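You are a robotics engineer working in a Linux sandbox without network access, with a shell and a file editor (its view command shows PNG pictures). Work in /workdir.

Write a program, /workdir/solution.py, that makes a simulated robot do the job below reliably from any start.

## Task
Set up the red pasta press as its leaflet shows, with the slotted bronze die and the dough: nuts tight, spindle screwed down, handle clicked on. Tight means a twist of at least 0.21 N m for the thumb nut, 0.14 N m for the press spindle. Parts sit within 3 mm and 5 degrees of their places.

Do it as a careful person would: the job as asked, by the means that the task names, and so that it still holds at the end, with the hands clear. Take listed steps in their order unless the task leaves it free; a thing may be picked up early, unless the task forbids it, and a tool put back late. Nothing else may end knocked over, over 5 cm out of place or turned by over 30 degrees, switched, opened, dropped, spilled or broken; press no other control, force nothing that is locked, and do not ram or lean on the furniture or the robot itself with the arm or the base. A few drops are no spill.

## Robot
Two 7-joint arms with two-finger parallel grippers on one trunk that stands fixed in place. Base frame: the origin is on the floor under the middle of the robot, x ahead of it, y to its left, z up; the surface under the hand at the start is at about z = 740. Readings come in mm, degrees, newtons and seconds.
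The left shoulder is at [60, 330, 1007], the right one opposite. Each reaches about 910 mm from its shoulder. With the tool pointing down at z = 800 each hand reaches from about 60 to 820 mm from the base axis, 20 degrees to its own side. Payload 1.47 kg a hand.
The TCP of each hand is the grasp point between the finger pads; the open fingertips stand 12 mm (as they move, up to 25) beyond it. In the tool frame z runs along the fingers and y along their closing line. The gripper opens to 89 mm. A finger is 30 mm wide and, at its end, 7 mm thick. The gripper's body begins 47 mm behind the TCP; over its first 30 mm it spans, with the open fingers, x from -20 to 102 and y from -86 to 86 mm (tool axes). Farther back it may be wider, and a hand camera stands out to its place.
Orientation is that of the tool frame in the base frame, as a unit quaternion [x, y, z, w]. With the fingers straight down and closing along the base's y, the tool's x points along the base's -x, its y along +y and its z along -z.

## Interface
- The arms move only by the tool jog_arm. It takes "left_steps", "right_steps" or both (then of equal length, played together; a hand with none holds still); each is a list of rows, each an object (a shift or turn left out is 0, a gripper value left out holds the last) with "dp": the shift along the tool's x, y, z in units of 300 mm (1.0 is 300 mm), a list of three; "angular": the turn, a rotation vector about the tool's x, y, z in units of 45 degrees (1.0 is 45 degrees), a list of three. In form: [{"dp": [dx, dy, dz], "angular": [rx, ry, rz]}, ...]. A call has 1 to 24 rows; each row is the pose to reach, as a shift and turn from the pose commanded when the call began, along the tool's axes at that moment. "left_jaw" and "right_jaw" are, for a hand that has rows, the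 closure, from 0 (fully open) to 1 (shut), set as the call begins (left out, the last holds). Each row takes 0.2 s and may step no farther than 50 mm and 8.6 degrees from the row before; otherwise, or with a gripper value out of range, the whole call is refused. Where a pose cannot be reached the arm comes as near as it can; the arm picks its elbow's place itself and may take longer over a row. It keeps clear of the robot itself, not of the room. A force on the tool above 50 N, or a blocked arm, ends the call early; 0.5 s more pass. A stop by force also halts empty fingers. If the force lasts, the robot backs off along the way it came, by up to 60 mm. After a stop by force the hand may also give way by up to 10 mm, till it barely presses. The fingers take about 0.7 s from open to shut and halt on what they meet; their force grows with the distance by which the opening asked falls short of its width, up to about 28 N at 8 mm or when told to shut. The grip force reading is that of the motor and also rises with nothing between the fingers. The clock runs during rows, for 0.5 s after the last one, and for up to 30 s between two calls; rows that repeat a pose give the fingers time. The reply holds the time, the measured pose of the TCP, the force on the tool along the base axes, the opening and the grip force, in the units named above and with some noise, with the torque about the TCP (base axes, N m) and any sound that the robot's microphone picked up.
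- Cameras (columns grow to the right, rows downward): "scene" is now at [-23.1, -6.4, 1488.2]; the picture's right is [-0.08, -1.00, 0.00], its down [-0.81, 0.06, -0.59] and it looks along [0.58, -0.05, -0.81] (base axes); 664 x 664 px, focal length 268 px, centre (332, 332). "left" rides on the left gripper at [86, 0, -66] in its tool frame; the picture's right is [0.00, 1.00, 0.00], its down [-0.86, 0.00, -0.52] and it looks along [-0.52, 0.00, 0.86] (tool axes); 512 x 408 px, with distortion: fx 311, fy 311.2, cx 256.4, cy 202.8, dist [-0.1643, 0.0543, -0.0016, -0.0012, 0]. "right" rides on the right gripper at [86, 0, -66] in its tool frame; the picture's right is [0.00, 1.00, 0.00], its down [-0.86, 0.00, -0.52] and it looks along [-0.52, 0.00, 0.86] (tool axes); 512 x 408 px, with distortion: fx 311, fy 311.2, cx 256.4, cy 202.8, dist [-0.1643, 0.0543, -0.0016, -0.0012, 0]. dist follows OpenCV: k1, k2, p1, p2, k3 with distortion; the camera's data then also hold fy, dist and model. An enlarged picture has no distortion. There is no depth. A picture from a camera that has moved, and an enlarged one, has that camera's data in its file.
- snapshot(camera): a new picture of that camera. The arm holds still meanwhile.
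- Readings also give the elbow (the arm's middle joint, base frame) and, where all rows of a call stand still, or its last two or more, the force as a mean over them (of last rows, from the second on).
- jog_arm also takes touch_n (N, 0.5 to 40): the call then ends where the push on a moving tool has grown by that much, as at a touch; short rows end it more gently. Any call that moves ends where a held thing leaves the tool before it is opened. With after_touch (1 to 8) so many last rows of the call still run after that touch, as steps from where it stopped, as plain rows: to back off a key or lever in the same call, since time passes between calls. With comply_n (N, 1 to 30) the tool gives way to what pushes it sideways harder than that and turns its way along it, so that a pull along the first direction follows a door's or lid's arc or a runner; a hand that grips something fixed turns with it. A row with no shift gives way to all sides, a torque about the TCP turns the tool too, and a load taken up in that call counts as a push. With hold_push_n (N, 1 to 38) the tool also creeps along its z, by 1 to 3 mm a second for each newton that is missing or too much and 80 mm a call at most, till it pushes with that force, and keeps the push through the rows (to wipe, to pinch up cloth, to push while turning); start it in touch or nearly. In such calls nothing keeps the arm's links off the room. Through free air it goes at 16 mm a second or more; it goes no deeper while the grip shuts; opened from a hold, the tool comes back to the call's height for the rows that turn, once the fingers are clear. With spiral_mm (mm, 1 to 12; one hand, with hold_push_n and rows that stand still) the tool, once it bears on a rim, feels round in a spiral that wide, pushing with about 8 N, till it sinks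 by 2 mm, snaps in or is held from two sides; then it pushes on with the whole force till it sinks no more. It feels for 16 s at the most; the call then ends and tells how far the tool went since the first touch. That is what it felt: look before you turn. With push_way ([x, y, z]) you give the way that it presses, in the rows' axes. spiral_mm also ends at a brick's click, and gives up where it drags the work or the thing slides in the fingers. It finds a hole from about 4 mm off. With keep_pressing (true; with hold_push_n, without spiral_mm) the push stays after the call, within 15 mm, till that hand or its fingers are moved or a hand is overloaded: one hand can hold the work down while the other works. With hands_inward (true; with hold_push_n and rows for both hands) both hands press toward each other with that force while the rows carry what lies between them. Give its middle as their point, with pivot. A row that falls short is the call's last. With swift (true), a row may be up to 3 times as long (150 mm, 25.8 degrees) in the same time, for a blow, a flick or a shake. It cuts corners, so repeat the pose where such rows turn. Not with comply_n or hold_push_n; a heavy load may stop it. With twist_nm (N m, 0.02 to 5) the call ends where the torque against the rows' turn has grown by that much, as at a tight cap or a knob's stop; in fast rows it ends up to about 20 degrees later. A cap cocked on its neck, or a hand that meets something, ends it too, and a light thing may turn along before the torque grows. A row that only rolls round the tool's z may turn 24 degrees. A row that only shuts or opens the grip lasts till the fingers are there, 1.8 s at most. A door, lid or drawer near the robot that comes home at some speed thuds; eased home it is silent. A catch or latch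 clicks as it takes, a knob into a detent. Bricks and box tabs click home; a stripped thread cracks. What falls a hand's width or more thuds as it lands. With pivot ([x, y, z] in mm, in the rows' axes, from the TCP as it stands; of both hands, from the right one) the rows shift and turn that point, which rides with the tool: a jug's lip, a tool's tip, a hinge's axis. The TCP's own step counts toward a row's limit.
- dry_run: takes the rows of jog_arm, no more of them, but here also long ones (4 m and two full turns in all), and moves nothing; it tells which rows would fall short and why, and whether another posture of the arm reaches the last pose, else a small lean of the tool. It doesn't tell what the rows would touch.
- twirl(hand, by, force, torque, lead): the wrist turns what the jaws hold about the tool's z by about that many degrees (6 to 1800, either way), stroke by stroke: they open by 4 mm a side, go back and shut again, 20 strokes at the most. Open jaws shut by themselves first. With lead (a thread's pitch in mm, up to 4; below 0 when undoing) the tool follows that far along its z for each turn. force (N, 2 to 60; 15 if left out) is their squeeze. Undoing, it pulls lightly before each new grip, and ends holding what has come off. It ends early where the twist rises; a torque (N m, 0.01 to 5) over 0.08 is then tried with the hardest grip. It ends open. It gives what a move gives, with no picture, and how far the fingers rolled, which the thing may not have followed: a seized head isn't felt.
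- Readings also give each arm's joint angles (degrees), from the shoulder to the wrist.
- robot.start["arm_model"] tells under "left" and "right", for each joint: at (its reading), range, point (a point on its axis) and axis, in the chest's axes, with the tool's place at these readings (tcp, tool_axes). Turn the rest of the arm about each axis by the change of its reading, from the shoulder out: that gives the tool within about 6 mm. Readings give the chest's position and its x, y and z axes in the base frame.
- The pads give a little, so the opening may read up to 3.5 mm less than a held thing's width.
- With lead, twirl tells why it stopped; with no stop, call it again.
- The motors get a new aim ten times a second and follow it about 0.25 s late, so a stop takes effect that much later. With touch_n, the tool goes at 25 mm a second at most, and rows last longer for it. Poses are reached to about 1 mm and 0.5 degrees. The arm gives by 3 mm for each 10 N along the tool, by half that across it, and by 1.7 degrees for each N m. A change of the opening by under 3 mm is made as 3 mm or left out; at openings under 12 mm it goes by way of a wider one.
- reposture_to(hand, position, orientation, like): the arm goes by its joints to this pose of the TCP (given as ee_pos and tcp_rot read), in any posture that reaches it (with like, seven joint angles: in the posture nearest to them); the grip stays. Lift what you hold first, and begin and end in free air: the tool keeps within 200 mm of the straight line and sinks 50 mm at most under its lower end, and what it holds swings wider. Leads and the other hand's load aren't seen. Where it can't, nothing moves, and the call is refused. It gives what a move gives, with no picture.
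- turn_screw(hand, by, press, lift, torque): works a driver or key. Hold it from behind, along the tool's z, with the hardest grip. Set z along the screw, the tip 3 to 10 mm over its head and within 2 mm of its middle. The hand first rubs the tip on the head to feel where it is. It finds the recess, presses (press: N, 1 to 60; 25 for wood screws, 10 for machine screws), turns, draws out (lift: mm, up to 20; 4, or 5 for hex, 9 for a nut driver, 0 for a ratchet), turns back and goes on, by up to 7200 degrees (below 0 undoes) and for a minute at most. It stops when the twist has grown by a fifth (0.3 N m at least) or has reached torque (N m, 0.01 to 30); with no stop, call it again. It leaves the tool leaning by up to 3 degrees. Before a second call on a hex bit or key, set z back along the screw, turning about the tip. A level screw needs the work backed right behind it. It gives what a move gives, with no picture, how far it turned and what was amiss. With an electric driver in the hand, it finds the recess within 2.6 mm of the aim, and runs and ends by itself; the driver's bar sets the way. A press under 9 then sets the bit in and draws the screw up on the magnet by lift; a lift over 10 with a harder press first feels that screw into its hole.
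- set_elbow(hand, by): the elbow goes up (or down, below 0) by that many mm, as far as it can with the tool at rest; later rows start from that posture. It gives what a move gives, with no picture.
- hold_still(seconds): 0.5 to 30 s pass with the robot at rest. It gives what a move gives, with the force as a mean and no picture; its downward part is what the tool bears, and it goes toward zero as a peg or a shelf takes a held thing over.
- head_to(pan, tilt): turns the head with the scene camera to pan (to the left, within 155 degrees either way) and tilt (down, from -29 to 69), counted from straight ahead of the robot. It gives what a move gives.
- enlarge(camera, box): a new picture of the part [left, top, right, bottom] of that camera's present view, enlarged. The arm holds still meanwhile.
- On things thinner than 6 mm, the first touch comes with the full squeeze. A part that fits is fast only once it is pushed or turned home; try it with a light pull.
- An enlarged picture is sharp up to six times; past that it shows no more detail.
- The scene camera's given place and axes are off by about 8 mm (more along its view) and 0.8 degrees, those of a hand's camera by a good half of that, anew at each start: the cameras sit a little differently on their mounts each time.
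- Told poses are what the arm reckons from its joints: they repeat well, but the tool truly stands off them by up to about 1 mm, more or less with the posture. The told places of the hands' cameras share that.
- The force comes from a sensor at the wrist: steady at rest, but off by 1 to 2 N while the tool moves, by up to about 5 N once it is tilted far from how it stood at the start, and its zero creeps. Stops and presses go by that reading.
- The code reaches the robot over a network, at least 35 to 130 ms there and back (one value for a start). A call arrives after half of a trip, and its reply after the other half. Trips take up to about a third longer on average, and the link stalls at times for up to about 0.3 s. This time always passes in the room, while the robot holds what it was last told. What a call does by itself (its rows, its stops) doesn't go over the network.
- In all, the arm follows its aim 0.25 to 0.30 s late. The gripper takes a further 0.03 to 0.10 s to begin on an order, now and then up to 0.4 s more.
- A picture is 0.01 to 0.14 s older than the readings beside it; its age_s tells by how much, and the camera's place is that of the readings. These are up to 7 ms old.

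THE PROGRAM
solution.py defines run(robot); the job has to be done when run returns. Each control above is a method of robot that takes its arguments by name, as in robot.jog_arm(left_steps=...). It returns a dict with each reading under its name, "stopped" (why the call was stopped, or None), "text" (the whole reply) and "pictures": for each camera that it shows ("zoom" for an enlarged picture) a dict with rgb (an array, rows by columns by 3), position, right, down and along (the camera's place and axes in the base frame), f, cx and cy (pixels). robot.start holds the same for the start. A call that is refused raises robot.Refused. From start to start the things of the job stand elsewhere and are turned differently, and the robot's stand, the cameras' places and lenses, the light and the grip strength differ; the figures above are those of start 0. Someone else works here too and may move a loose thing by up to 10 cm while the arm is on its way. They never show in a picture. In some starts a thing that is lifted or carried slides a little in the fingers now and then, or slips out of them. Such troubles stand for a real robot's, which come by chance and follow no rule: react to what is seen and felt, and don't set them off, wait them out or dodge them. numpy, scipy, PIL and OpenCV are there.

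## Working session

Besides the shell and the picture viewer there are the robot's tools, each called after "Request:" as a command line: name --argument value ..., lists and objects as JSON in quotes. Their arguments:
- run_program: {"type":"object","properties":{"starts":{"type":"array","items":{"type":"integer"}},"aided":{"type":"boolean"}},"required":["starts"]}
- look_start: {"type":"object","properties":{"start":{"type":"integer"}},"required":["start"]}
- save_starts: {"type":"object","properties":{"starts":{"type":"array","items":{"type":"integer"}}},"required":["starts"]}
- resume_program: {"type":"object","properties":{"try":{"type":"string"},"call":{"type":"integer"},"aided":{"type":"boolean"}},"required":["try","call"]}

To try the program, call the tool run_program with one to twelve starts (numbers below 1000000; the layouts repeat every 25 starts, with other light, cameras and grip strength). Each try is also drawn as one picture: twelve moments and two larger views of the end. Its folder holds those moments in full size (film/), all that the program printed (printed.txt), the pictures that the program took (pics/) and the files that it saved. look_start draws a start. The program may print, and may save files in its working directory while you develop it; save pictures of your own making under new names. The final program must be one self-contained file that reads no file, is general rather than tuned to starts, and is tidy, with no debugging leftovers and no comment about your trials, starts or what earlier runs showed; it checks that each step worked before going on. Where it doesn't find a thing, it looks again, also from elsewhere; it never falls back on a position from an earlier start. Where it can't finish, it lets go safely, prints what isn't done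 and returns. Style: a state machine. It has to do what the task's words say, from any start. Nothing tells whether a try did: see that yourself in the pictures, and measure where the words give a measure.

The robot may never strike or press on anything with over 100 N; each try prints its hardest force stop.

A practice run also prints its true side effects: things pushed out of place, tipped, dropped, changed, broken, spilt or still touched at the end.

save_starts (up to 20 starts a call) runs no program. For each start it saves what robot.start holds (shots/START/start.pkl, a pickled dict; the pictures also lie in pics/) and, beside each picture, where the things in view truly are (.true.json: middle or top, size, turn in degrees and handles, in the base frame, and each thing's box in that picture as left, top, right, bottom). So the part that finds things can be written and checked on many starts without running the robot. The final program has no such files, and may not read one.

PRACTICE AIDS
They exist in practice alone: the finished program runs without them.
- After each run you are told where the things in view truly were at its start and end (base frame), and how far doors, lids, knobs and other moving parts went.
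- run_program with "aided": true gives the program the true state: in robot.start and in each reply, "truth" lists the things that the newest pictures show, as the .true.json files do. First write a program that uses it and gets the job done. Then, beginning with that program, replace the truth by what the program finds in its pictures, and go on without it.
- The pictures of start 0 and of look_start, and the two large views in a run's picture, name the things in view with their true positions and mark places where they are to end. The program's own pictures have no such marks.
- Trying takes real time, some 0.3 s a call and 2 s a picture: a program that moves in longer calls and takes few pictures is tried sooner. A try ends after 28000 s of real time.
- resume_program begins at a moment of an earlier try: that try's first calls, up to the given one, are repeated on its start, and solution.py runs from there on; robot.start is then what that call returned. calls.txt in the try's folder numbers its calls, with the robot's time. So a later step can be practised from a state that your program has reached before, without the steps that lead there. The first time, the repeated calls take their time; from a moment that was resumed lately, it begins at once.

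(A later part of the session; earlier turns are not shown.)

```bash
cd /workdir/dev && cat src/60_job.py
```

```text
# ---------------------------------------------------------------- the job

# A part is centred on its guide, x aside. Heights of its foot over the table: where it meets
# the press (entry), below which it is safely in (inside), where the hand leaves it (set), and
# where it sits in the end (home). A thread has a lead, and the twist at which it is tight.
Step = collections.namedtuple('Step', 'name guide x entry inside set home spots lead twist', defaults=(0, 0))
# The later grips of a part only serve to get it out of a tight place or the right way up.
BARREL_SPOTS = [(raised(50), 49, (14, 6), 0), (raised(8), 58, (8,), 4)]
PISTON_SPOTS = [(raised(22), 20, (4, 2, 0, -2), 0), (raised(5), 41, (3, 1), 3)]
NUT_SPOTS = [(raised(8), 28, (5.5, 3.5, 1.5, -0.5), 0), (raised(6), 28, (2.5, 1), 4)]
BRIDGE_SPOTS = (
    [(pose((x, 0, 7)), 28, (5, 3, 1, -1), (x / 22) ** 2) for x in (0, -20, 20, -40, 40, -58, 58)]
    + [(pose((x, 0, 7), (90, 0, 0)), 14, (-4,), 3 + abs(x) / 20) for x in (0, -30, 30)])
SPINDLE_SPOTS = (
    [(raised(57), 28, (10, 7, 5, 3), 0), (raised(28), 12, (5, 3), 3)]
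    + [(pose((x, 0, z), (side, 0, 0)), width, depths, 3 + abs(x) / 8) for x in (0, -8, 8) for side in (90, -90)
       for z, width, depths in ((38, 76, (4, 1, -1.5)), (57, 14, (-7,)))]
    + [(pose((0, 0, 57), (skew, 0, 0)), 32, (7, 3), 4 + abs(skew) / 10) for skew in (15, -15, 28, -28)])
HANDLE_SPOTS = (
    [(raised(12), 26, (8, 5, 2), 0), (pose((0, 0, 3), (0, 0, 90)), 26, (2.5, 1), 4)]
    + [(pose((x, 0, 20), (roll, 0, 0)), 18, (4, 2), 4) for x in (-32, 32) for roll in (0, 55, 68, 110, 135)])
STEPS = [
    Step('die', 'press', 0, 79, 76.5, 74, 74, [(raised(12), 50, (5, 3, 1), 0)]),
    Step('barrel', 'die', 0, 92, 85, 82, 82, BARREL_SPOTS),
    Step('dough', 'barrel', 0, 157, 147, 128, 92, [(raised(40), 39, (8, 4, 0), 0)]),
    Step('piston', 'barrel', 0, 157, 144, 142, 142, PISTON_SPOTS),
    Step('bridge', 'press', 0, 201, 178, 175, 175, BRIDGE_SPOTS),
    Step('first nut', 'press', POST, 201, 200, 197, 189, NUT_SPOTS, 1.25, 0.21),
    Step('second nut', 'press', -POST, 201, 200, 197, 189, NUT_SPOTS, 1.25, 0.21),
    Step('spindle', 'bridge', 0, 189, 189, 186, 170.5, SPINDLE_SPOTS, 4.0, 0.14),
    Step('handle', 'spindle', 0, 246, 241, 237, 235, HANDLE_SPOTS),
]
DOUGH_SQUEEZE = 33.5
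# Camera places, yaws and leans of the left hand's survey and wider search; the right hand mirrors them.
SURVEY = [((400, 80, 1160), 10, 0), ((540, 30, 1160), 90, -10), ((450, 190, 1140), 170, -31),
          ((690, 190, 1145), 170, -31), ((690, 10, 1145), 150, -31), ((500, 0, 1140), 170, -25),
          ((600, 300, 1130), 270, 0)]
SEARCH = [((x, y, 1140), 170, lean) for y in (200, 440, 660) for x, lean in ((470, 0), (500, -31), (700, -31))]
# Where to aim next when a part lands on a rim: along and across the camera's line of sight.
AIMS = [(0, 0), (1.2, 0), (-1.2, 0), (0, 1.2), (0, -1.2), (2.4, 0), (-2.4, 0),
        (1.5, 1.5), (-1.5, -1.5), (1.5, -1.5), (-1.5, 1.5)]
AS_GRIPPED = (2, 1.5, 0, 0.3, 1, 0.3)
SLID = (2, 1.5, 2, 0.3, 3, 0.3)
SEEN = 0.08
MOST_TROUBLES, MOST_FETCHES = 8, 14


@functools.lru_cache(maxsize=None)
def grips_for(name):
    return grips(SHAPES[name], next(step.spots for step in STEPS if step.name == name))


class Job:
    """The state machine. Each state is a method that returns the next state."""

    def __init__(self, robot):
        self.faults = (Trouble, robot.Refused)
        self.arms = [Arm(robot, 'left'), Arm(robot, 'right')]
        self.table = Table()
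        self.done, self.fastened = 0, False
        self.name, self.arm = STEPS[0].name, self.arms[0]
        self.grip = self.transfer = self.then = None
        self.troubles = self.fetches = self.surveys = 0

    def run(self):
        state = self.survey
        while state:
            log(max(a.reply['t'] for a in self.arms), state.__name__, self.name)  # dev
            try:
                state = state()
            except self.faults as trouble:
                print(f'{self.name}: {trouble}')
                self.troubles += 1
                state = self.recover if self.troubles < MOST_TROUBLES else self.give_up

    @property
    def step(self):
        return STEPS[self.done]

    @property
    def shape(self):
        return SHAPES[self.name]

    @property
    def is_loose(self):
        """Whether the part still has to be screwed tight or clicked on."""
        return not self.fastened and (self.step.lead or self.shape is HANDLE)

    def choices(self, name):
        """The grips for a part. After repeated troubles, others than the plainest get their turn."""
        dice = np.random.default_rng(self.fetches)
        return [grip._replace(cost=grip.cost + 2 * max(0, self.troubles - 1) * dice.random())
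                for grip in grips_for(name)]

    def goal(self, step, height, guide=None):
        """The pose of a part in the press, with its foot at this height."""
        things = self.table.things
        guide = things[step.guide] if guide is None else guide
        yaw = heading((guide if step.guide == 'press' else things['press'])[:, 0])
        return pose((*guide[:2, 3], TABLE + height), (0, 0, yaw)) @ pose((step.x, 0, 0))

    def press_station(self):
        step = self.step
        return Station(self.table, step.name, self.shape.alike(self.goal(step, step.set)),
                       step.entry + 12 - step.set, turn=90 if step.lead else 0)

    def sits(self, part, highest):
        """Whether this pose of the present part is upright in its place, its foot no higher than that."""
        step = self.step
        offsets = [(inv(self.goal(step, 0)) @ T) for T in self.shape.alike(part)]
        offset = max(offsets, key=lambda T: T[0, 0])
        return (norm(moved(offset, self.shape.middle)[:2]) < 4 and step.home - 2.5 < offset[2, 3] < highest + 2.5
                and tilt_of(offset) < (5 if self.shape in (DIE, BRIDGE) else 12)
                and (not self.shape.folds or abs(heading(offset[:, 0])) < 4))

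    def held_pose(self):
        return self.arm.tcp @ inv(self.grip.tool)

    def travel(self, arm, goal, opening=None):
        """Takes a hand, with what it holds, to a goal clear of everything. The fingers open only there."""
        laden = self.grip is not None and arm is self.arm
        widen = opening is not None and opening > arm.width + 1
        points = hand_points(round(arm.width if opening is None or widen else opening))
        if laden:
            points = np.vstack([points, moved(inv(self.grip.tool), self.shape.hull)])
        rows = plan_route(arm, arm.within_reach(goal), points, self.table.obstacles(*[self.name] * laden), laden)
        if laden: log('   carry', len(rows), max(T[2, 3] for T in rows) - goal[2, 3])  # dev
        arm.play(rows[1:], None if widen else opening)
        if widen:
            arm.set_jaws(opening)

    def park(self, arm):
        goal = tool_pose((400, 540 * arm.sign, 1130, 0, 0, 180))
        if gap(arm.tcp, goal)[0] > 20:
            self.travel(arm, goal)
        if arm.is_twisted():
            log('   untwist', arm.side, arm.joints)  # dev
            arm.untwist()

    def use(self, arm):
        """Makes this the working arm, with the other one out of the way."""
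        self.park(self.arms[arm is self.arms[0]])
        self.arm = arm
        if arm.is_twisted():
            self.park(arm)

    def photograph(self, arm, stands):
        """Views from these stands, a little shifted each time."""
        views, shift = [], 25 * np.array([np.sin(self.surveys * 2.4), np.sin(self.surveys * 1.3), self.done > 6])
        self.use(arm)
        for place, yaw, pitch in stands:
            T = spun(yaw * arm.sign) @ pose(turn=(0, -pitch, 0)) @ DOWN
            self.travel(arm, pose(np.multiply(place, (1, arm.sign, 1)) + shift - moved(T, CAMERA)) @ T, OPEN)
            views.append(arm.look())
        return views

    def close_views(self, *things):
        """A wide and an enlarged view of these (shape, pose) pairs from where the hand is."""
        wide = self.arm.look()
        return [wide, self.arm.look_closer(wide, np.vstack([moved(T, shape.hull) for shape, T in things]))]

    def grasp(self, hold, grip):
        """Comes down over the part from BACK above it and shuts the fingers. Gives the grip that it got."""
        arm, tool = self.arm, hold.part @ grip.tool
        arm.straight(arm.within_reach(tool @ raised(-BACK + 8)), 8.0)
        if arm.straight(tool, 4.0, touch_n=4):
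            if gap(arm.tcp, tool)[0] > 3.5:
                self.let_go(hold.opening)
                raise Trouble('the fingers met something on the way in')
            arm.straight(raised(1.5) @ arm.tcp)
        grip = grip._replace(tool=inv(hold.part) @ arm.tcp)
        arm.set_jaws(DOUGH_SQUEEZE if self.shape is DOUGH else 0)
        log('   grasp', gap(arm.tcp, tool)[0], 'w', arm.width, arm.reply[arm.side + '_finger_force'], arm.force)  # dev
        if not self.holds(grip):
            self.let_go(hold.opening)
            raise Trouble('the fingers did not shut on it')
        return grip

    def holds(self, grip):
        return (self.arm.grips_something or self.shape is DOUGH) and -7 < self.arm.width - grip.width < 3

    def let_go(self, opening):
        """Opens the fingers and draws them back; the part stays where it is."""
        self.grip = None
        self.arm.set_jaws(opening)
        self.arm.straight(self.arm.within_reach(self.arm.tcp @ raised(-BACK)), 8.0)

    def measure_grip(self, views):
        """Finds how the part sits in the fingers, where it may have slid. Tells whether it was made out."""
        shape, tool, others = self.shape, self.arm.tcp, self.table.solids(self.name)
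        believed = self.held_pose()

        def tried(T, doubt, reach):
            T = fit(views, shape, T, doubt, others, tool, reach)
            return edge_score(views[1:], shape, T, others), T

        there = self.holds(self.grip)
        if shape is DOUGH and not self.arm.grips_something:  # It yields, so the fingers may not feel it.
            there = match(views[1:], shape, tried(believed, (3, 3, 3, 1, 4, 1), 5.0)[1]) > LIKELY
        if not there:
            self.grip = None
            raise Trouble('it has slipped out of the fingers')
        if shape is DOUGH:  # Squeezed, it no longer has its exact shape.
            return True
        first, part = tried(believed, AS_GRIPPED, 2.5)
        score = first
        for tilt, slide in itertools.product((0, -10, 10, -22, 22), (0, 6, 12)):
            start = raised(-slide) @ about(moved(tool, (0, 0, 15)), tool[:3, 1] * tilt) @ believed
            other_score, other = tried(start, SLID, 4.0)
            if other_score > max(score, 1.25 * first) + abs(tilt) / 1000:
                score, part = other_score, other
        log('   in hand', first, score, (moved(part, shape.middle) - moved(believed, shape.middle)) @ tool[:3, :3], turn_of(part @ inv(believed)) @ tool[:3, :3], 'w', self.arm.width, self.arm.force)  # dev
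        if score > SEEN:
            self.grip = self.grip._replace(tool=inv(part) @ tool)
        return score > SEEN

    def lower(self, tool):
        """Lowers the part to this tool pose, against some friction once it has entered. Tells whether it is in."""
        step, arm = self.step, self.arm
        free, near = arm.force, raised(step.entry + 3 - step.set) @ tool
        beyond = 0 if self.shape in (DOUGH, PISTON) else 8 if step.lead else 3

        def foot():
            return self.held_pose()[2, 3] - TABLE

        def load():
            return (arm.force - free)[2]

        arm.settle_on(raised(9) @ near)
        if not arm.straight(near, 3.0, touch_n=3):
            arm.settle_on(near)
            arm.straight(raised(-beyond) @ tool, 2.0, touch_n=3)
        log('   touch', foot() - step.set, arm.force - free)  # dev
        for _ in range(0 if self.shape is DOUGH or foot() > step.entry - 1.2 else 16):
            if foot() < step.set + 0.8 or load() > (4 if step.lead else 14):
                break
            arm.straight(raised(-min(foot() - step.set + 0.5, 2.5)) @ arm.aim)
            log('   press', foot() - step.set, arm.force - free)  # dev
        if not step.lead:
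            return foot() < step.inside
        self.stroke(self.held_pose(), self.grip, 90)
        turned_in = foot()
        for _ in range(10):  # A thread that has caught resists a light pull.
            if load() < -7 or foot() > turned_in + 3:
                break
            arm.straight(raised(2.5) @ arm.aim)
            log('   pull', foot() - step.set, arm.force - free)  # dev
        return load() < -7

    def accept(self, part):
        """Takes the present step as done, with its part at this pose, and gives the next state."""
        self.table.things[self.step.name] = part
        self.done, self.fastened = self.done + 1, False
        self.troubles = self.fetches = 0
        for arm in self.arms:
            arm.balks.clear()
        return self.choose if self.done < len(STEPS) else self.finish

    def way_aside(self, name, limit=60.0):
        """The easiest way to bring a part to a free spot, or None."""
        here = source(self.table, name)
        return cheapest(plan_transfer(self.arms, self.choices(name), [here, stop], limit)
                        for stop in stopovers(self.table, name, SHAPES[name].rests))

    def way_down(self):
        """The easiest way to lay the held part on the table, or None."""
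        return cheapest(plan_transfer([self.arm], [self.grip], [stop])
                        for stop in stopovers(self.table, self.name, self.shape.rests + self.shape.teeters))

    def start(self, name, transfer, then):
        """Sets out to carry a part."""
        self.name, self.transfer, self.then = name, transfer, then
        t = transfer  # dev
        log('   plan', name, t.arm.side, then.__name__, 'cost', float(t.grip.cost), t.pick.cost, t.place.cost, 'w', t.grip.width, t.pick.opening, t.place.opening, t.arm.coords(t.pick.part @ t.grip.tool).round(), t.arm.coords(t.place.part @ t.grip.tool).round())  # dev
        return self.fetch

    # The states.

    def survey(self):
        """Photographs the table from many sides and finds all that is loose on it."""
        table, step = self.table, self.step
        views = [view for arm in self.arms for view in self.photograph(arm, SURVEY)]
        self.name, self.surveys = step.name, self.surveys + 1
        cameras, keep = [arm.camera for arm in self.arms], ['press'] + [step.name for step in STEPS[:self.done]]
        if 'press' not in table.things:
            table.learn(cameras, views)
            table.take_stock(views, keep)
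            table.refine(cameras, views)
            log('  cameras', *[np.r_[c.shift, c.turn] for c in cameras], self.table.things['press'][:3, 3], heading(self.table.things['press'][:, 0]))  # dev
            return self.make_room
        others = [s for name in keep for s in SHAPES[name].at(table.things[name])]
        tries = [fit(views, self.shape, self.goal(step, height), LEANING, others)
                 for height in np.arange(step.home, step.entry + 4, 4)]
        score, part = max(((match(views, self.shape, T, others), T) for T in tries), key=lambda hit: hit[0])
        log('  in press', score, part[:3, 3] - self.goal(step, step.home)[:3, 3], part[:3, 2])  # dev
        if score > LIKELY:
            table.things[step.name] = part
            keep.append(step.name)
        table.take_stock(views, keep)
        if score <= LIKELY or not self.sits(part, step.set):
            return self.make_room
        self.fastened = self.fastened and self.sits(part, step.home)
        return self.fasten if self.is_loose else self.accept(part)

    def search(self):
        """Looks for the missing part farther out, on either side."""
        for arm in self.arms[::-1]:
            low, high = sorted((0, 760 * arm.sign))
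            self.table.find(self.name, Atlas(self.photograph(arm, SEARCH), self.table.solids(), (160, low), (860, high)))
            if self.name in self.table.things:
                return self.choose
        raise Trouble('it is not to be seen')

    def make_room(self):
        """Lays a part aside early if it will be hard to get at in its turn, or else what hems it in."""
        table = future = self.table
        loose = [step for step in STEPS[self.done:] if step.name in table.things]
        names = [step.name for step in loose]
        for step in loose:
            later = plan_transfer(self.arms, grips_for(step.name), [source(future, step.name)])
            if not later or later.cost > 8:
                near = {name: gap(table.things[name], table.things[step.name])[0] for name in names}
                for name in [step.name] if later else sorted((n for n in names if near[n] < 130), key=near.get):
                    aside = self.way_aside(name, later.cost - 3 if later else 60.0)
                    if aside:
                        return self.start(name, aside, self.put_down)
            future = future.with_things(**{step.name: self.goal(step, step.home, table.things['press'])})
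        return self.choose

    def choose(self):
        """Plans how to bring the next part to the press, by way of a free spot if that is easier.

        A part that has fallen over may first have to be turned up in stages, or be brought into the open.
        """
        self.name = name = self.step.name
        table, shape = self.table, self.shape
        if name not in table.things:
            return self.search
        choices, here, press = self.choices(name), source(table, name), self.press_station()
        best, then = plan_transfer(self.arms, choices, [here, press]), self.seat
        limit = best.cost - 3 if best else 60.0
        for tilt, drop in itertools.product(sorted(shape.rests + shape.teeters), (0, 6)):
            still_to_do = 5 + tilt / 10 + drop
            for stop in stopovers(table, name, [tilt], drop) if tilt < tilt_of(table.things[name]) - 30 else ():
                first = plan_transfer(self.arms, choices, [here, stop], limit - still_to_do)
                if first:
                    best, then, limit = first, self.put_down, first.cost + still_to_do
        for stop in stopovers(table, name, shape.rests) if limit > 2 else ():
            onward = plan_transfer(self.arms, choices, [stop, press], limit)
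            first = onward and plan_transfer(self.arms, choices, [here, stop], limit - onward.cost)
            if first:
                best, then, limit = first, self.put_down, first.cost + onward.cost
        if not best and norm(table.free_spot(name)[:2] - table.things[name][:2, 3]) > 40:
            best, then = self.way_aside(name), self.put_down
        if not best:
            raise Trouble('no hand can get at it')
        return self.start(name, best, then)

    def fetch(self):
        """Goes over the part, makes sure that it is still there, grips and lifts it."""
        name, shape, (_, arm, grip, pick, _) = self.name, self.shape, self.transfer
        self.fetches, self.fastened = self.fetches + 1, False
        if self.fetches > MOST_FETCHES:
            return self.give_up
        self.use(arm)
        self.travel(arm, pick.part @ grip.tool @ raised(-BACK), pick.opening)
        views, others = self.close_views((shape, pick.part)), self.table.solids(name)
        part = fit(views, shape, pick.part, RESTING, others, reach=6.0)
        score = edge_score(views[1:], shape, part, others)
        log('   look', score, part[:3, 3] - pick.part[:3, 3], turn_of(part @ inv(pick.part)))  # dev
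        for rival in shape.rivals(pick.part):
            rival = fit(views, shape, rival, RESTING, others, reach=6.0)
            log('   rival', edge_score(views[1:], shape, rival, others), tilt_of(rival))  # dev
            if edge_score(views[1:], shape, rival, others) > 1.3 * max(score, 1.5 * SEEN):
                self.table.things[name] = rival
                return self.make_room
        if score < SEEN:
            raise Trouble('it is not where it was')
        self.table.things[name] = part
        self.grip = self.grasp(pick._replace(part=part), grip)
        arm.straight(raised(20) @ arm.tcp, 6.0)
        return self.then

    def put_down(self):
        """Lays the part on the free spot, to take it again later, with another grip or hand."""
        arm, place = self.arm, self.transfer.place
        self.travel(arm, raised(25) @ place.part @ self.grip.tool)
        self.measure_grip(self.close_views((self.shape, self.held_pose())))
        tool = place.part @ self.grip.tool
        room = arm.clearance(tool, hand_points(round(place.opening)), self.table.obstacles(self.name))
        if room < 0 or not arm.reaches(tool):
            tool = raised(-25) @ arm.tcp
        arm.settle_on(raised(20) @ tool)
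        arm.straight(raised(-6) @ tool, 2.0, touch_n=3)
        self.table.things[self.name] = place.part
        self.let_go(place.opening)
        steady = moved(place.part, self.shape.hull)[:, 2].min() < TABLE + 1
        return self.make_room if steady and abs(tilt_of(place.part) - self.shape.rests[0]) < 1 else self.survey

    def seat(self):
        """Lines the part up over its place and lowers it until it is in."""
        step, arm, place = self.step, self.arm, self.transfer.place
        above = raised(step.entry + 12 - step.set)
        self.travel(arm, above @ place.part @ self.grip.tool)
        for aim in AIMS:
            believed = self.held_pose()
            views = self.close_views((self.shape, believed), (self.shape, place.part))
            if not self.measure_grip(views):
                raise Trouble('it is not in the fingers as it should be')
            if np.any(np.array(gap(believed, self.held_pose())) > (4, 5)):
                return self.rethink
            others = self.table.solids(step.name, step.guide) + self.shape.at(self.held_pose())
            guide = fit(views, SHAPES[step.guide], self.table.things[step.guide], (1, 1, 0, 0, 0, 0), others)
            across = arm.tcp[:3, 1]
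            shift = (self.goal(step, step.set, guide) - place.part)[:3, 3]
            shift += aim[0] * np.cross(across, UP) + aim[1] * across
            tool = pose(shift) @ place.part @ self.grip.tool
            log('   seat', aim, guide[:2, 3] - self.table.things[step.guide][:2, 3])  # dev
            if self.lower(tool):
                self.table.things[step.name] = pose(shift) @ place.part
                self.let_go(place.opening)
                return self.fasten
            arm.straight(raised(8) @ arm.aim, 4.0)
            arm.straight(above @ tool)
        raise Trouble('it does not go in')

    def rethink(self):
        """The part has shifted in the fingers: plans how to seat it as it is held now."""
        place = self.press_station().best(self.arm, self.grip)
        self.fetches += 1
        if place.part is None or self.fetches > MOST_FETCHES:
            raise Trouble('it has shifted in the fingers')
        self.transfer = self.transfer._replace(place=place)
        return self.seat

    def fasten(self):
        if self.is_loose:
            return self.screw if self.step.lead else self.click
        return self.check

    def screw(self):
        """Turns the part down its thread, stroke by stroke, and tightens it once it is snug."""
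        step, table = self.step, self.table
        first, turned = table.things[step.name][:3, 3], 0.0

        def part_pose():
            return pose((*first[:2], max(TABLE + step.home, first[2] - step.lead * turned / 360)))

        station = Station(table, step.name, self.shape.alike(pose((*first[:2], TABLE + step.home))),
                          step.set - step.home, turn=300)
        way = plan_transfer(self.arms, [grip for grip in self.choices(step.name) if grip.width == 28], [station])
        if not way:
            raise Trouble('no hand can turn it')
        _, arm, grip, hold, _ = way
        start, angle = spun(heading(hold.part[:, 0])), stroke_room(arm, hold.part, grip)
        log('   screw', arm.side, hold.cost, float(grip.cost), angle, arm.coords(hold.part @ grip.tool).round())  # dev
        self.use(arm)
        self.travel(arm, part_pose() @ start @ grip.tool @ raised(-BACK), hold.opening)
        free, snug = arm.twist(part_pose()), False
        self.grasp(hold._replace(part=part_pose() @ start), grip)
        while turned < 360 * ((step.set - step.home) / step.lead + 3):
            if snug:
                by, self.fastened = self.tighten(part_pose() @ start, grip, free)
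                snug = False
            else:
                by, snug = self.stroke(part_pose() @ start, grip, angle)
                snug = snug or arm.twist(part_pose()) - free > 0.7 * step.twist
            turned += by
            table.things[step.name] = part_pose()
            if self.fastened:
                self.let_go(hold.opening)
                return self.check
            arm.set_jaws(hold.opening)
            arm.play([part_pose() @ start @ spun(-a) @ grip.tool for a in np.linspace(by, 0, int(by / 7) + 2)])
            arm.settle_on(part_pose() @ start @ grip.tool)
            free = arm.twist(part_pose())
            arm.set_jaws(0)
            if not self.holds(grip):
                raise Trouble('it is gone from its thread')
        raise Trouble('it does not get tight')

    def stroke(self, part, grip, most):
        """One clockwise stroke that begins slowly. Gives the angle turned, and whether the twist ended it."""
        arm, step, before = self.arm, self.step, self.arm.coords(self.arm.tcp)[5]
        angles = np.r_[2, 4, 6, 8, 11, 15, np.arange(20, min(most, stroke_room(arm, part, grip)) + 1, 7)]
        sink = np.minimum(step.lead * angles / 360, part[2, 3] - TABLE - step.home)
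        f0, t0 = arm.force, arm.torque  # dev
        snug = arm.play([raised(-s) @ part @ spun(-a) @ grip.tool for a, s in zip(angles, sink)],
                        twist_nm=step.twist + 0.08)
        log('   stroke', before - arm.coords(arm.tcp)[5], snug, part[2, 3] - TABLE, f0, t0, '->', arm.force, arm.torque, arm.heard)  # dev
        return before - arm.coords(arm.tcp)[5], snug

    def tighten(self, part, grip, free):
        """Turns on in small steps until the twist at rest is ample. Gives the angle, and whether it is tight."""
        angle = twist = 0.0
        seen = []  # dev
        while angle < 40 and twist < self.step.twist + 0.06:
            angle += 1.5 if twist > 0.05 else 3
            self.arm.play([part @ spun(-angle) @ grip.tool])
            twist = max(twist, self.arm.twist(part) - free)
            seen.append(self.arm.twist(part) - free)  # dev
        log('   tighten', angle, free, np.array(seen), self.arm.heard)  # dev
        return angle, twist > self.step.twist

    def click(self):
        """Presses the handle down with the shut fingers until it snaps on."""
        top = self.table.things['handle']
        station = Station(self.table, 'handle', [top @ spun(yaw) for yaw in range(0, 360, 15)], rise=12.0)
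        way = plan_transfer(self.arms, pushes(30), [station])
        if not way:
            raise Trouble('no hand can press on it')
        arm, tool = way.arm, way.pick.part @ way.grip.tool
        self.use(arm)
        self.travel(arm, raised(25) @ tool)
        arm.set_jaws(0)
        arm.settle_on(raised(10) @ tool)
        free, arm.heard = arm.force, ''
        arm.straight(raised(-8) @ tool, 1.5, touch_n=3)
        touch, pushed = arm.tcp, 0.0
        while 'snap' not in arm.heard and (arm.force - free)[2] < 44 and gap(arm.tcp, touch)[0] < 7 and pushed < 70:
            arm.straight(raised(-2) @ arm.aim)
            pushed += 2
            log('   push', arm.tcp[2, 3] - tool[2, 3], arm.force - free, arm.heard)  # dev
        arm.straight(raised(pushed + 10) @ arm.aim, 5.0)
        if 'snap' not in arm.heard:
            raise Trouble('it does not click on')
        self.fastened = True
        return self.check

    def check(self):
        """Looks whether the part sits where it belongs."""
        step, arm, shape = self.step, self.arm, self.shape
        home, others = self.goal(step, step.home), self.table.solids(step.name)
        views = self.close_views((shape, home))
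        part = home if shape is DOUGH else fit(views, shape, home, (2, 2, 0, 0, 0, 2), others)
        score = (colour_score if shape is DOUGH else edge_score)(views[1:], shape, part, others)
        log('   check', score, part[:3, 3] - home[:3, 3], turn_of(part @ inv(home))[2])  # dev
        if score < SEEN or not self.sits(part, step.home):
            raise Trouble('it does not seem to sit right')
        return self.accept(part)

    def recover(self):
        """Lays down what is still in the hand, then starts from a new look at the table."""
        arm = self.arm
        arm.play([arm.tcp])
        if self.grip and self.holds(self.grip):
            self.transfer = self.way_down()
            if self.transfer:
                return self.put_down
            arm.straight(raised(TABLE - arm.tcp[2, 3]) @ arm.tcp, 5.0, touch_n=3)
        if arm.grips_something or self.shape is DOUGH and arm.width < DOUGH_SQUEEZE + 3:
            arm.set_jaws(min(arm.width + 12, OPEN))
        self.grip = None
        return self.survey

    def give_up(self):
        """Lays down what is in the hand, takes the hands away and tells what is left to do."""
        try:
            if self.recover() == self.put_down:
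                self.put_down()
            for arm in self.arms:
                self.park(arm)
        except self.faults as trouble:
            print(f'The hands stay where they are: {trouble}')
        print('Not done:', ', '.join(step.name for step in STEPS[self.done:]))

    def finish(self):
        for arm in self.arms:
            self.park(arm)
        print('The press is set up.')


def run(robot):
    Job(robot).run()
```

```bash
cd /workdir/dev && cat src/00_head.py src/10_shapes.py
```

```text
"""Sets up the pasta press: die, barrel, dough, piston, bridge, two nuts, spindle, handle.

The hand cameras survey the table, and shape models of the parts are fitted to the
pictures. Grips and paths are planned against these models. A state machine takes one
part after the other through find, fetch, seat, fasten and check.
Lengths are in mm, angles in degrees, poses are 4 x 4 matrices in the base frame.
"""
import collections
import copy
import functools
import itertools

import cv2
import numpy as np
from scipy.ndimage import binary_opening, distance_transform_edt, maximum_filter
from scipy.optimize import least_squares
from scipy.spatial.transform import Rotation

TABLE = 740.0
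UP = np.array([0.0, 0.0, 1.0])


def log(*a):  # dev
    print(*[np.round(np.asarray(x, float), 2).tolist() if isinstance(x, (np.ndarray, float, np.floating)) else x for x in a], flush=True)  # dev
  # dev
  # dev
class Trouble(Exception):
    """A step did not work as planned."""


# ---------------------------------------------------------------- geometry

def pose(shift=(0, 0, 0), turn=(0, 0, 0)):
    """The pose with this position and this rotation vector."""
    T = np.eye(4)
    T[:3, :3] = cv2.Rodrigues(np.radians(np.asarray(turn, float)))[0]
    T[:3, 3] = shift
    return T


def spun(yaw):
    return pose(turn=(0, 0, yaw))


def raised(height):
    return pose((0, 0, height))


def about(point, turn):
    """The rotation about a point."""
    return pose(point, turn) @ pose(-np.asarray(point, float))


def inv(T):
    return np.linalg.inv(T)


def moved(T, points):
    return np.asarray(points, float) @ T[:3, :3].T + T[:3, 3]


def turn_of(T):
    return Rotation.from_matrix(T[:3, :3]).as_rotvec(degrees=True)


def norm(v):
    return np.sqrt(np.einsum('...i,...i', v, v))


def unit(v):
    return v / np.maximum(norm(v), 1e-9)[..., None]


def swing(a, b):
    """The smallest rotation vector that takes direction a to direction b."""
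    axis = np.cross(a, b)
    return unit(axis) * np.degrees(np.arctan2(norm(axis), np.dot(a, b)))


def heading(v):
    return np.degrees(np.arctan2(v[1], v[0]))


def spread(low, high, step):
    """The middles of equal pieces, none longer than step, between low and high."""
    n = max(1, int(np.ceil((high - low) / step)))
    return low + (np.arange(n) + 0.5) * (high - low) / n


def circle(radius, step):
    """Points and tangents of a circle round the z axis."""
    a = spread(0, 2 * np.pi, min(step / radius, 0.5))
    c, s, zero = np.cos(a), np.sin(a), 0 * a
    return radius * np.c_[c, s, zero], np.c_[-s, c, zero]


class Solid:
    """A box, or a cylinder round its own z with an optional bore."""

    def __init__(self, place, half, colour=None, is_round=False, bore=0.0):
        self.place, self.half, self.colour = place, np.array(half, float), colour
        self.is_round, self.bore = is_round, bore

    def at(self, T):
        return Solid(T @ self.place, self.half, self.colour, self.is_round, self.bore)

    def edges(self, step):
        """Points and tangents along its rims or corners."""
        lines = []
        if self.is_round:
            for radius, end in itertools.product({self.half[0], self.bore} - {0.0}, (-1, 1)):
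                points, tangents = circle(radius, step)
                lines.append((points + UP * end * self.half[2], tangents))
        else:
            for k, a, b in itertools.product(range(3), (-1, 1), (-1, 1)):
                along = spread(-self.half[k], self.half[k], step)
                axis = np.eye(3)[k]
                corner = np.roll([0, a, b], k) * self.half
                lines.append((corner + np.outer(along, axis), np.tile(axis, (len(along), 1))))
        points, tangents = map(np.vstack, zip(*lines))
        return moved(self.place, points), tangents @ self.place[:3, :3].T

    def flanks(self, eye, step):
        """Points and tangents along the two outlines of a cylinder's wall, seen from eye."""
        eye = moved(inv(self.place), eye)
        radius, distance = self.half[0], norm(eye[:2])
        if not self.is_round or distance < 1.5 * radius:
            return np.zeros((0, 3)), np.zeros((0, 3))
        angles = np.arctan2(eye[1], eye[0]) + np.arccos(radius / distance) * np.array([-1, 1])
        points = [(radius * np.cos(a), radius * np.sin(a), z)
                  for a in angles for z in spread(-self.half[2], self.half[2], step)]
        return moved(self.place, points), np.tile(self.place[:3, 2], (len(points), 1))

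    def skin(self, step):
        """Points spread over its faces."""
        h = self.half
        if self.is_round:
            ring = circle(h[0], step)[0]
            faces = [ring + UP * z for z in spread(-h[2], h[2], step)]
            faces += [circle(r, step)[0] + UP * z
                      for r in spread(self.bore, h[0], step) for z in (-h[2], h[2])]
        else:
            faces = [list(itertools.product(*[(-h[i], h[i]) if i == k else spread(-h[i], h[i], step)
                                              for i in range(3)])) for k in range(3)]
        return moved(self.place, np.vstack(faces))


def box(x, y, z, colour=None):
    """The box over these three spans."""
    spans = np.array([x, y, z], float)
    return Solid(pose(spans.mean(1)), np.ptp(spans, axis=1) / 2, colour)


def rod(radius, z, colour=None, bore=0.0, at=(0, 0)):
    """The upright cylinder over the span z."""
    return Solid(pose((*at, np.mean(z))), (radius, radius, np.ptp(z) / 2), colour, True, bore)


class Solids:
    """Several solids, for distance and sight tests."""

    def __init__(self, solids):
        self.axes = np.array([s.place[:3, :3] for s in solids])
        self.centre = np.array([s.place[:3, 3] for s in solids])[:, None]
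        self.half = np.array([s.half for s in solids])[:, None]
        self.is_round = np.array([s.is_round for s in solids])[:, None]
        self.bore = np.array([s.bore for s in solids])[:, None]
        self.extent = self.half @ np.abs(self.axes).transpose(0, 2, 1)

    def near(self, points, margin):
        """Which of the solids come within margin of the box round the points."""
        return np.all((self.centre + self.extent > points.min(0) - margin)
                      & (self.centre - self.extent < points.max(0) + margin), axis=(1, 2))

    def distances(self, points, enough=15.0):
        """Each point's distance to the nearest solid, counted up to enough; below 0 inside."""
        near = np.flatnonzero(self.near(points, enough))
        k, i = np.nonzero(np.all(np.abs(points - self.centre[near]) < self.extent[near] + enough, axis=-1))
        k = near[k]
        local = np.einsum('ni,nij->nj', points[i] - self.centre[k, 0], self.axes[k])
        over, is_round = np.abs(local) - self.half[k, 0], self.is_round[k, 0]
        over[is_round, 0] = norm(local[is_round, :2]) - self.half[k[is_round], 0, 0]
        over[is_round, 1] = -1e3
        least = np.full(len(points), float(enough))
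        np.minimum.at(least, i, norm(np.maximum(over, 0)) + np.minimum(over.max(-1), 0))
        return least

    def clearance(self, points, enough=15.0):
        return self.distances(points, enough).min()

    def hide(self, points, eye, depth=1.0):
        """Which points have more than depth of solid between them and the eye."""
        k = self.near(np.vstack([points, eye]), 0)
        start = np.moveaxis((points - self.centre[k]) @ self.axes[k], -1, 0).copy()
        way = np.moveaxis(unit(eye - points) @ self.axes[k] + 1e-9, -1, 0).copy()
        half = np.moveaxis(self.half[k], -1, 0)
        enter, leave = -start / way - np.abs(half / way), -start / way + np.abs(half / way)
        a, b, c = (u[0] * v[0] + u[1] * v[1] for u, v in ((way, way), (way, start), (start, start)))

        def chord(radius):
            root = np.sqrt(np.maximum(b * b - a * (c - radius ** 2), 0))
            return (-b - root) / a, (-b + root) / a

        wall, bore = chord(half[0] - 0.15), chord(self.bore[k] + 0.15)
        first = np.where(self.is_round[k], np.maximum(wall[0], enter[2]), enter.max(0))
        last = np.where(self.is_round[k], np.minimum(wall[1], leave[2]), leave.min(0))
        first, last = np.maximum(first, 0), np.minimum(last, norm(eye - points))
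        hollow = np.maximum(np.minimum(last, bore[1]) - np.maximum(first, bore[0]), 0)
        return np.any(last - first - hollow > depth, axis=0)


# ---------------------------------------------------------------- the things and the hand

class Shape:
    """A rigid thing that stands on z = 0, as it does in the press.

    rims: the circles (radius, z) that pictures show; all edges of its solids unless given.
    folds: its symmetry round z, 0 for a turned part.
    rests: the tilts in which it can rest, the usual one first.
    propped: further tilts, in which it is found with one end on something low or balanced on a rim.
    teeters: tilts from which it falls into the next lower rest.
    Tilts are about x if it has folds, else about y.
    """

    def __init__(self, solids, rims=None, holes=(), folds=0, rests=(0,), propped=(), teeters=(), step=3.0):
        self.solids, self.folds, self.step = solids, folds, step
        self.rests, self.propped, self.teeters = rests, propped, teeters
        lines = [s.edges(step) for s in solids] if rims is None else []
        for x, y, z, radius in [(0, 0, z, radius) for radius, z in rims or ()] + list(holes):
            points, tangents = circle(radius, min(step, radius / 3))
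            lines.append((points + (x, y, z), tangents))
        self.points, self.tangents = map(np.vstack, zip(*lines))
        skins = [s.skin(2 * step) for s in solids]
        self.skin = np.vstack(skins)
        self.colours = np.concatenate([[s.colour] * len(p) for s, p in zip(solids, skins)])
        self.hull = np.vstack([s.edges(7.0)[0] for s in solids] + [s.skin(11.0) for s in solids])
        self.middle = UP * self.hull[:, 2].max() / 2
        self.radius = norm(self.hull - self.middle).max()

    def at(self, T):
        return [s.at(T) for s in self.solids]

    def lines(self, T, eye):
        """Points and tangents of its edges and outlines at pose T, for a view from eye."""
        flanks = [s.flanks(moved(inv(T), eye), self.step) for s in self.solids]
        points, tangents = map(np.vstack, zip((self.points, self.tangents), *flanks))
        return moved(T, points), tangents @ T[:3, :3].T

    def resting(self, tilt):
        """Its pose at this tilt on the plane z = 0, with its middle over the origin."""
        T = pose(turn=(tilt, 0, 0) if self.folds else (0, tilt, 0)) @ pose(-self.middle)
        return raised(-moved(T, self.hull)[:, 2].min()) @ T

    def rivals(self, T):
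        """The other ways to rest at about this place that look much the same from above."""
        place = pose((*moved(T, self.middle)[:2], moved(T, self.hull)[:, 2].min()))
        yaw, stands = heading(T[:, 0 if self.folds else 2]), abs(T[2, 2]) > 0.95
        poses = [place @ spun(yaw + turn) @ self.resting(tilt) for tilt in self.rests + self.propped
                 for turn in ((0,) if stands else (0, 180)) if stands == (tilt % 180 == 0)]
        return [other for other in poses if other[:3, 2] @ T[:3, 2] < 0.995]

    def alike(self, T):
        """The poses that can't be told from T."""
        if self.folds:
            return [T @ spun(yaw) for yaw in np.arange(0, 360, 360 / self.folds)]
        level = T @ spun(heading(T[2, :2])) if abs(T[2, 2]) < 0.95 else T
        return [level @ spun(yaw) for yaw in range(0, 360, 10)]


class Lump(Shape):
    """A cylinder with rounded ends, which shows nothing but its outline."""

    def __init__(self, radius, height, rounding, colour):
        self.rounding = rounding
        super().__init__([rod(radius, (rounding, height - rounding), colour),
                          rod(radius - 0.8 * rounding, (0, height), colour)], rests=(0, 90), teeters=(20,))

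    def lines(self, T, eye):
        body, eye = self.solids[0], moved(inv(T), eye)
        ring, along = circle(body.half[0] - self.rounding, self.step)
        lines = [body.flanks(eye, self.step)]
        for end in (-1, 1):
            core = ring + self.middle + UP * end * body.half[2]
            outward = unit(np.cross(along, core - eye))
            outward *= np.sign(outward[:, 2:]) * end
            shown = np.sum(outward * ring, axis=1) > 0
            lines.append(((core + self.rounding * outward)[shown], along[shown]))
        points, tangents = map(np.vstack, zip(*lines))
        return moved(T, points), tangents @ T[:3, :3].T


POST = 55.0
PRESS = Shape(
    [box((-79, 79), (-48.5, 48.5), (0, 11.5), 'red'), box((-68, 68), (-36, 36), (62, 74), 'red'),
     rod(33, (74, 79), 'red', 27)]
    + [rod(r, z, c, at=(x, 0)) for x in (-POST, POST)
       for r, z, c in ((11, (11.5, 62), 'red'), (6.5, (74, 175.3), None), (4, (175.3, 200.3), 'steel'))]
    + [rod(5, (11.5, 15.5), 'steel', at=(x, y)) for x in (-68, 68) for y in (-38, 38)],
    holes=[(0, 0, 74, 17)], folds=2, step=4.0)
BLOCK = Shape([box((-50, 50), (-95, 95), (0, 26), 'pine')], holes=[(0, 0, 26, 7)], folds=2, step=5.0)
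SPARE_DIE = Shape([rod(25, (0, 18), 'white')])
DIE = Shape([rod(25, (0, 18), 'bronze')], [(25, 1), (25, 16.7), (23.9, 18)], rests=(0, 90), teeters=(25,))
BARREL = Shape([rod(28.8, (0, 16), 'steel', 25), rod(24.4, (16, 75), 'steel', 20.7)],
               [(28.8, 0), (28.8, 16), (24.4, 75), (20.7, 73.5)], rests=(0, 94.3, 180), teeters=(20,))
DOUGH = Lump(19.2, 50.0, 4.0, 'yellow')
PISTON = Shape([rod(20.4, (0, 10), 'black'), rod(9.9, (10, 28), 'steel')],
               [(20.4, 0.5), (20.4, 10), (9.2, 27.7)], rests=(0, 123, 180), propped=(90,), teeters=(25, 40), step=2.0)
BRIDGE = Shape([box((-70, 70), (-14, 14), (0, 14), 'red')],
               holes=[(-POST, 0, 14, 4.7), (POST, 0, 14, 4.7), (0, 0, 14, 6.5)], folds=2, rests=(0, 90), teeters=(50,))
NUT = Shape([rod(13.8, (4, 15), 'bronze', 4.15), rod(9, (0, 4), 'bronze', 4.15)],
            [(13.8, 4), (13.8, 15), (4.15, 15), (9, 0), (9, 4), (5, 0)], rests=(0, 90, 180), teeters=(25, 98), step=2.0)
SPINDLE = Shape([rod(6, (0, 50.5), 'steel'), rod(14, (50.5, 64.2), 'steel'), rod(6, (64.2, 76), 'steel')],
                [(5.5, 0.5), (14, 50.5), (14, 64.2), (4.8, 76)], rests=(81,), propped=(94,), step=2.0)
BAR = pose((0, 0, 20.3), (0, 90, 0))
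HANDLE = Shape([rod(12.8, (0, 29.4), 'steel'), rod(8.8, (-49, 49), 'brown').at(BAR), rod(7, (-52, 52), 'brown').at(BAR)],
               folds=2, rests=(0, 90, 180), teeters=(22, 105), step=2.5)


OPEN = 88.9
CAMERA = np.array([86.0, 0.0, -66.0])


def fingertip(width):
    """How far the fingertips stand beyond the TCP at this opening."""
    return np.sqrt(55.0 ** 2 - (width / 2 - 9) ** 2) - 30.0


def finger_solids(width):
    """Both fingers with their links, in the tool frame."""
    tip = pose((0, width / 2, fingertip(width)))
    link = tip @ pose((0, 8, -45), (44, 0, 0))
    finger = [box((-15, 15), (0, 7), (-42, 0)).at(tip), box((-10, 10), (7, 14), (-42, -10)).at(tip),
              box((-14, 14), (-9, 9), (-28, 3)).at(link), box((-7, 7), (-12, 12), (-50, -28)).at(link)]
    return finger + [s.at(spun(180)) for s in finger]


class FingerOutline:
    """The edges that the wide open fingers show to their own camera, in the tool frame."""

    SEGMENTS = [((14, 7.8, -2), (14, 7.8, -11)), ((14, 3, -1.45), (14, 6.5, -1.45)), ((11, 0, -2), (-11, 0, -2)),
                ((-13.5, -0.5, -5), (-13.5, -0.5, -34)), ((9, 12.6, -14), (9, 12.6, -34))]
    step, middle = 1.5, np.zeros(3)

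    def at(self, T):
        return []

    def lines(self, T, eye):
        ends = np.add(self.SEGMENTS, (0, OPEN / 2, fingertip(OPEN)))
        points, tangents = zip(*[(a + share * (b - a), unit(b - a)) for a, b in np.vstack([ends, ends * (1, -1, 1)])
                                 for share in spread(0, 1, self.step / norm(b - a))])
        return moved(T, points), tangents @ T[:3, :3].T


PALM = [box((-25, 25), (-50, 50), (-80, -47)), box((-32, 32), (-56, 56), (-115, -80)),
        box((-38, 38), (-48, 48), (-150, -115)), box((-58, -32), (-17, 17), (-120, -79)),
        box((-66, 13), (-14, 14), (-14, 14)).at(pose((91, 0, -84), (0, -32, 0)))]


@functools.lru_cache(maxsize=None)
def hand_points(width):
    """Points over the hand's skin at this opening, in the tool frame."""
    fine = [s.edges(7.0)[0] for s in finger_solids(width)] + [s.skin(11.0) for s in finger_solids(width)]
    coarse = [s.edges(11.0)[0] for s in PALM] + [s.skin(16.0) for s in PALM]
    return np.vstack(fine + coarse)


Grip = collections.namedtuple('Grip', 'tool width cost')
PITCHES = (0, 8, 15, 25, 35, 45, 55, 70, 85, 100, 125, 140, 180)


def grips(shape, spots):
    """The ways to hold a shape, as tool poses in its frame, the plainest first.

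    spots: (pose with y along the closing line, width, depths of the fingertips past it, cost).
    A leaning hand may also hold the spot with a corner of its pads.
    """
    found, body = [], Solids(shape.solids)
    for spot, width, depths, cost in spots:
        for pitch, depth in itertools.product({p * s for p in PITCHES for s in (1, -1)} - {-180}, depths):
            for aside in (0, -7, 7) if 30 < abs(pitch) < 150 and depth > 0 and not spot[0, 3] else (0,):
                tool = spot @ pose(turn=(0, 180 + pitch, 0)) @ pose((aside, 0, depth - fingertip(width)))
                if body.clearance(moved(tool, hand_points(width + 1))) > 0:
                    found.append(Grip(tool, width, cost + (depths[0] - depth) / 4 + abs(aside) / 2))
    return sorted(found, key=lambda grip: grip.cost + grip.tool[2, 2])


def pushes(height):
    """Tool poses in which the shut fingertips bear on the axis at this height."""
    return [Grip(pose((0, 0, height), (0, 180 + pitch, 0)) @ pose((-14 * np.sign(pitch), 0, -fingertip(0))), 0, 0)
            for pitch in (0, -8, 8, -15, 15, -25, 25, -35, 35)]
```

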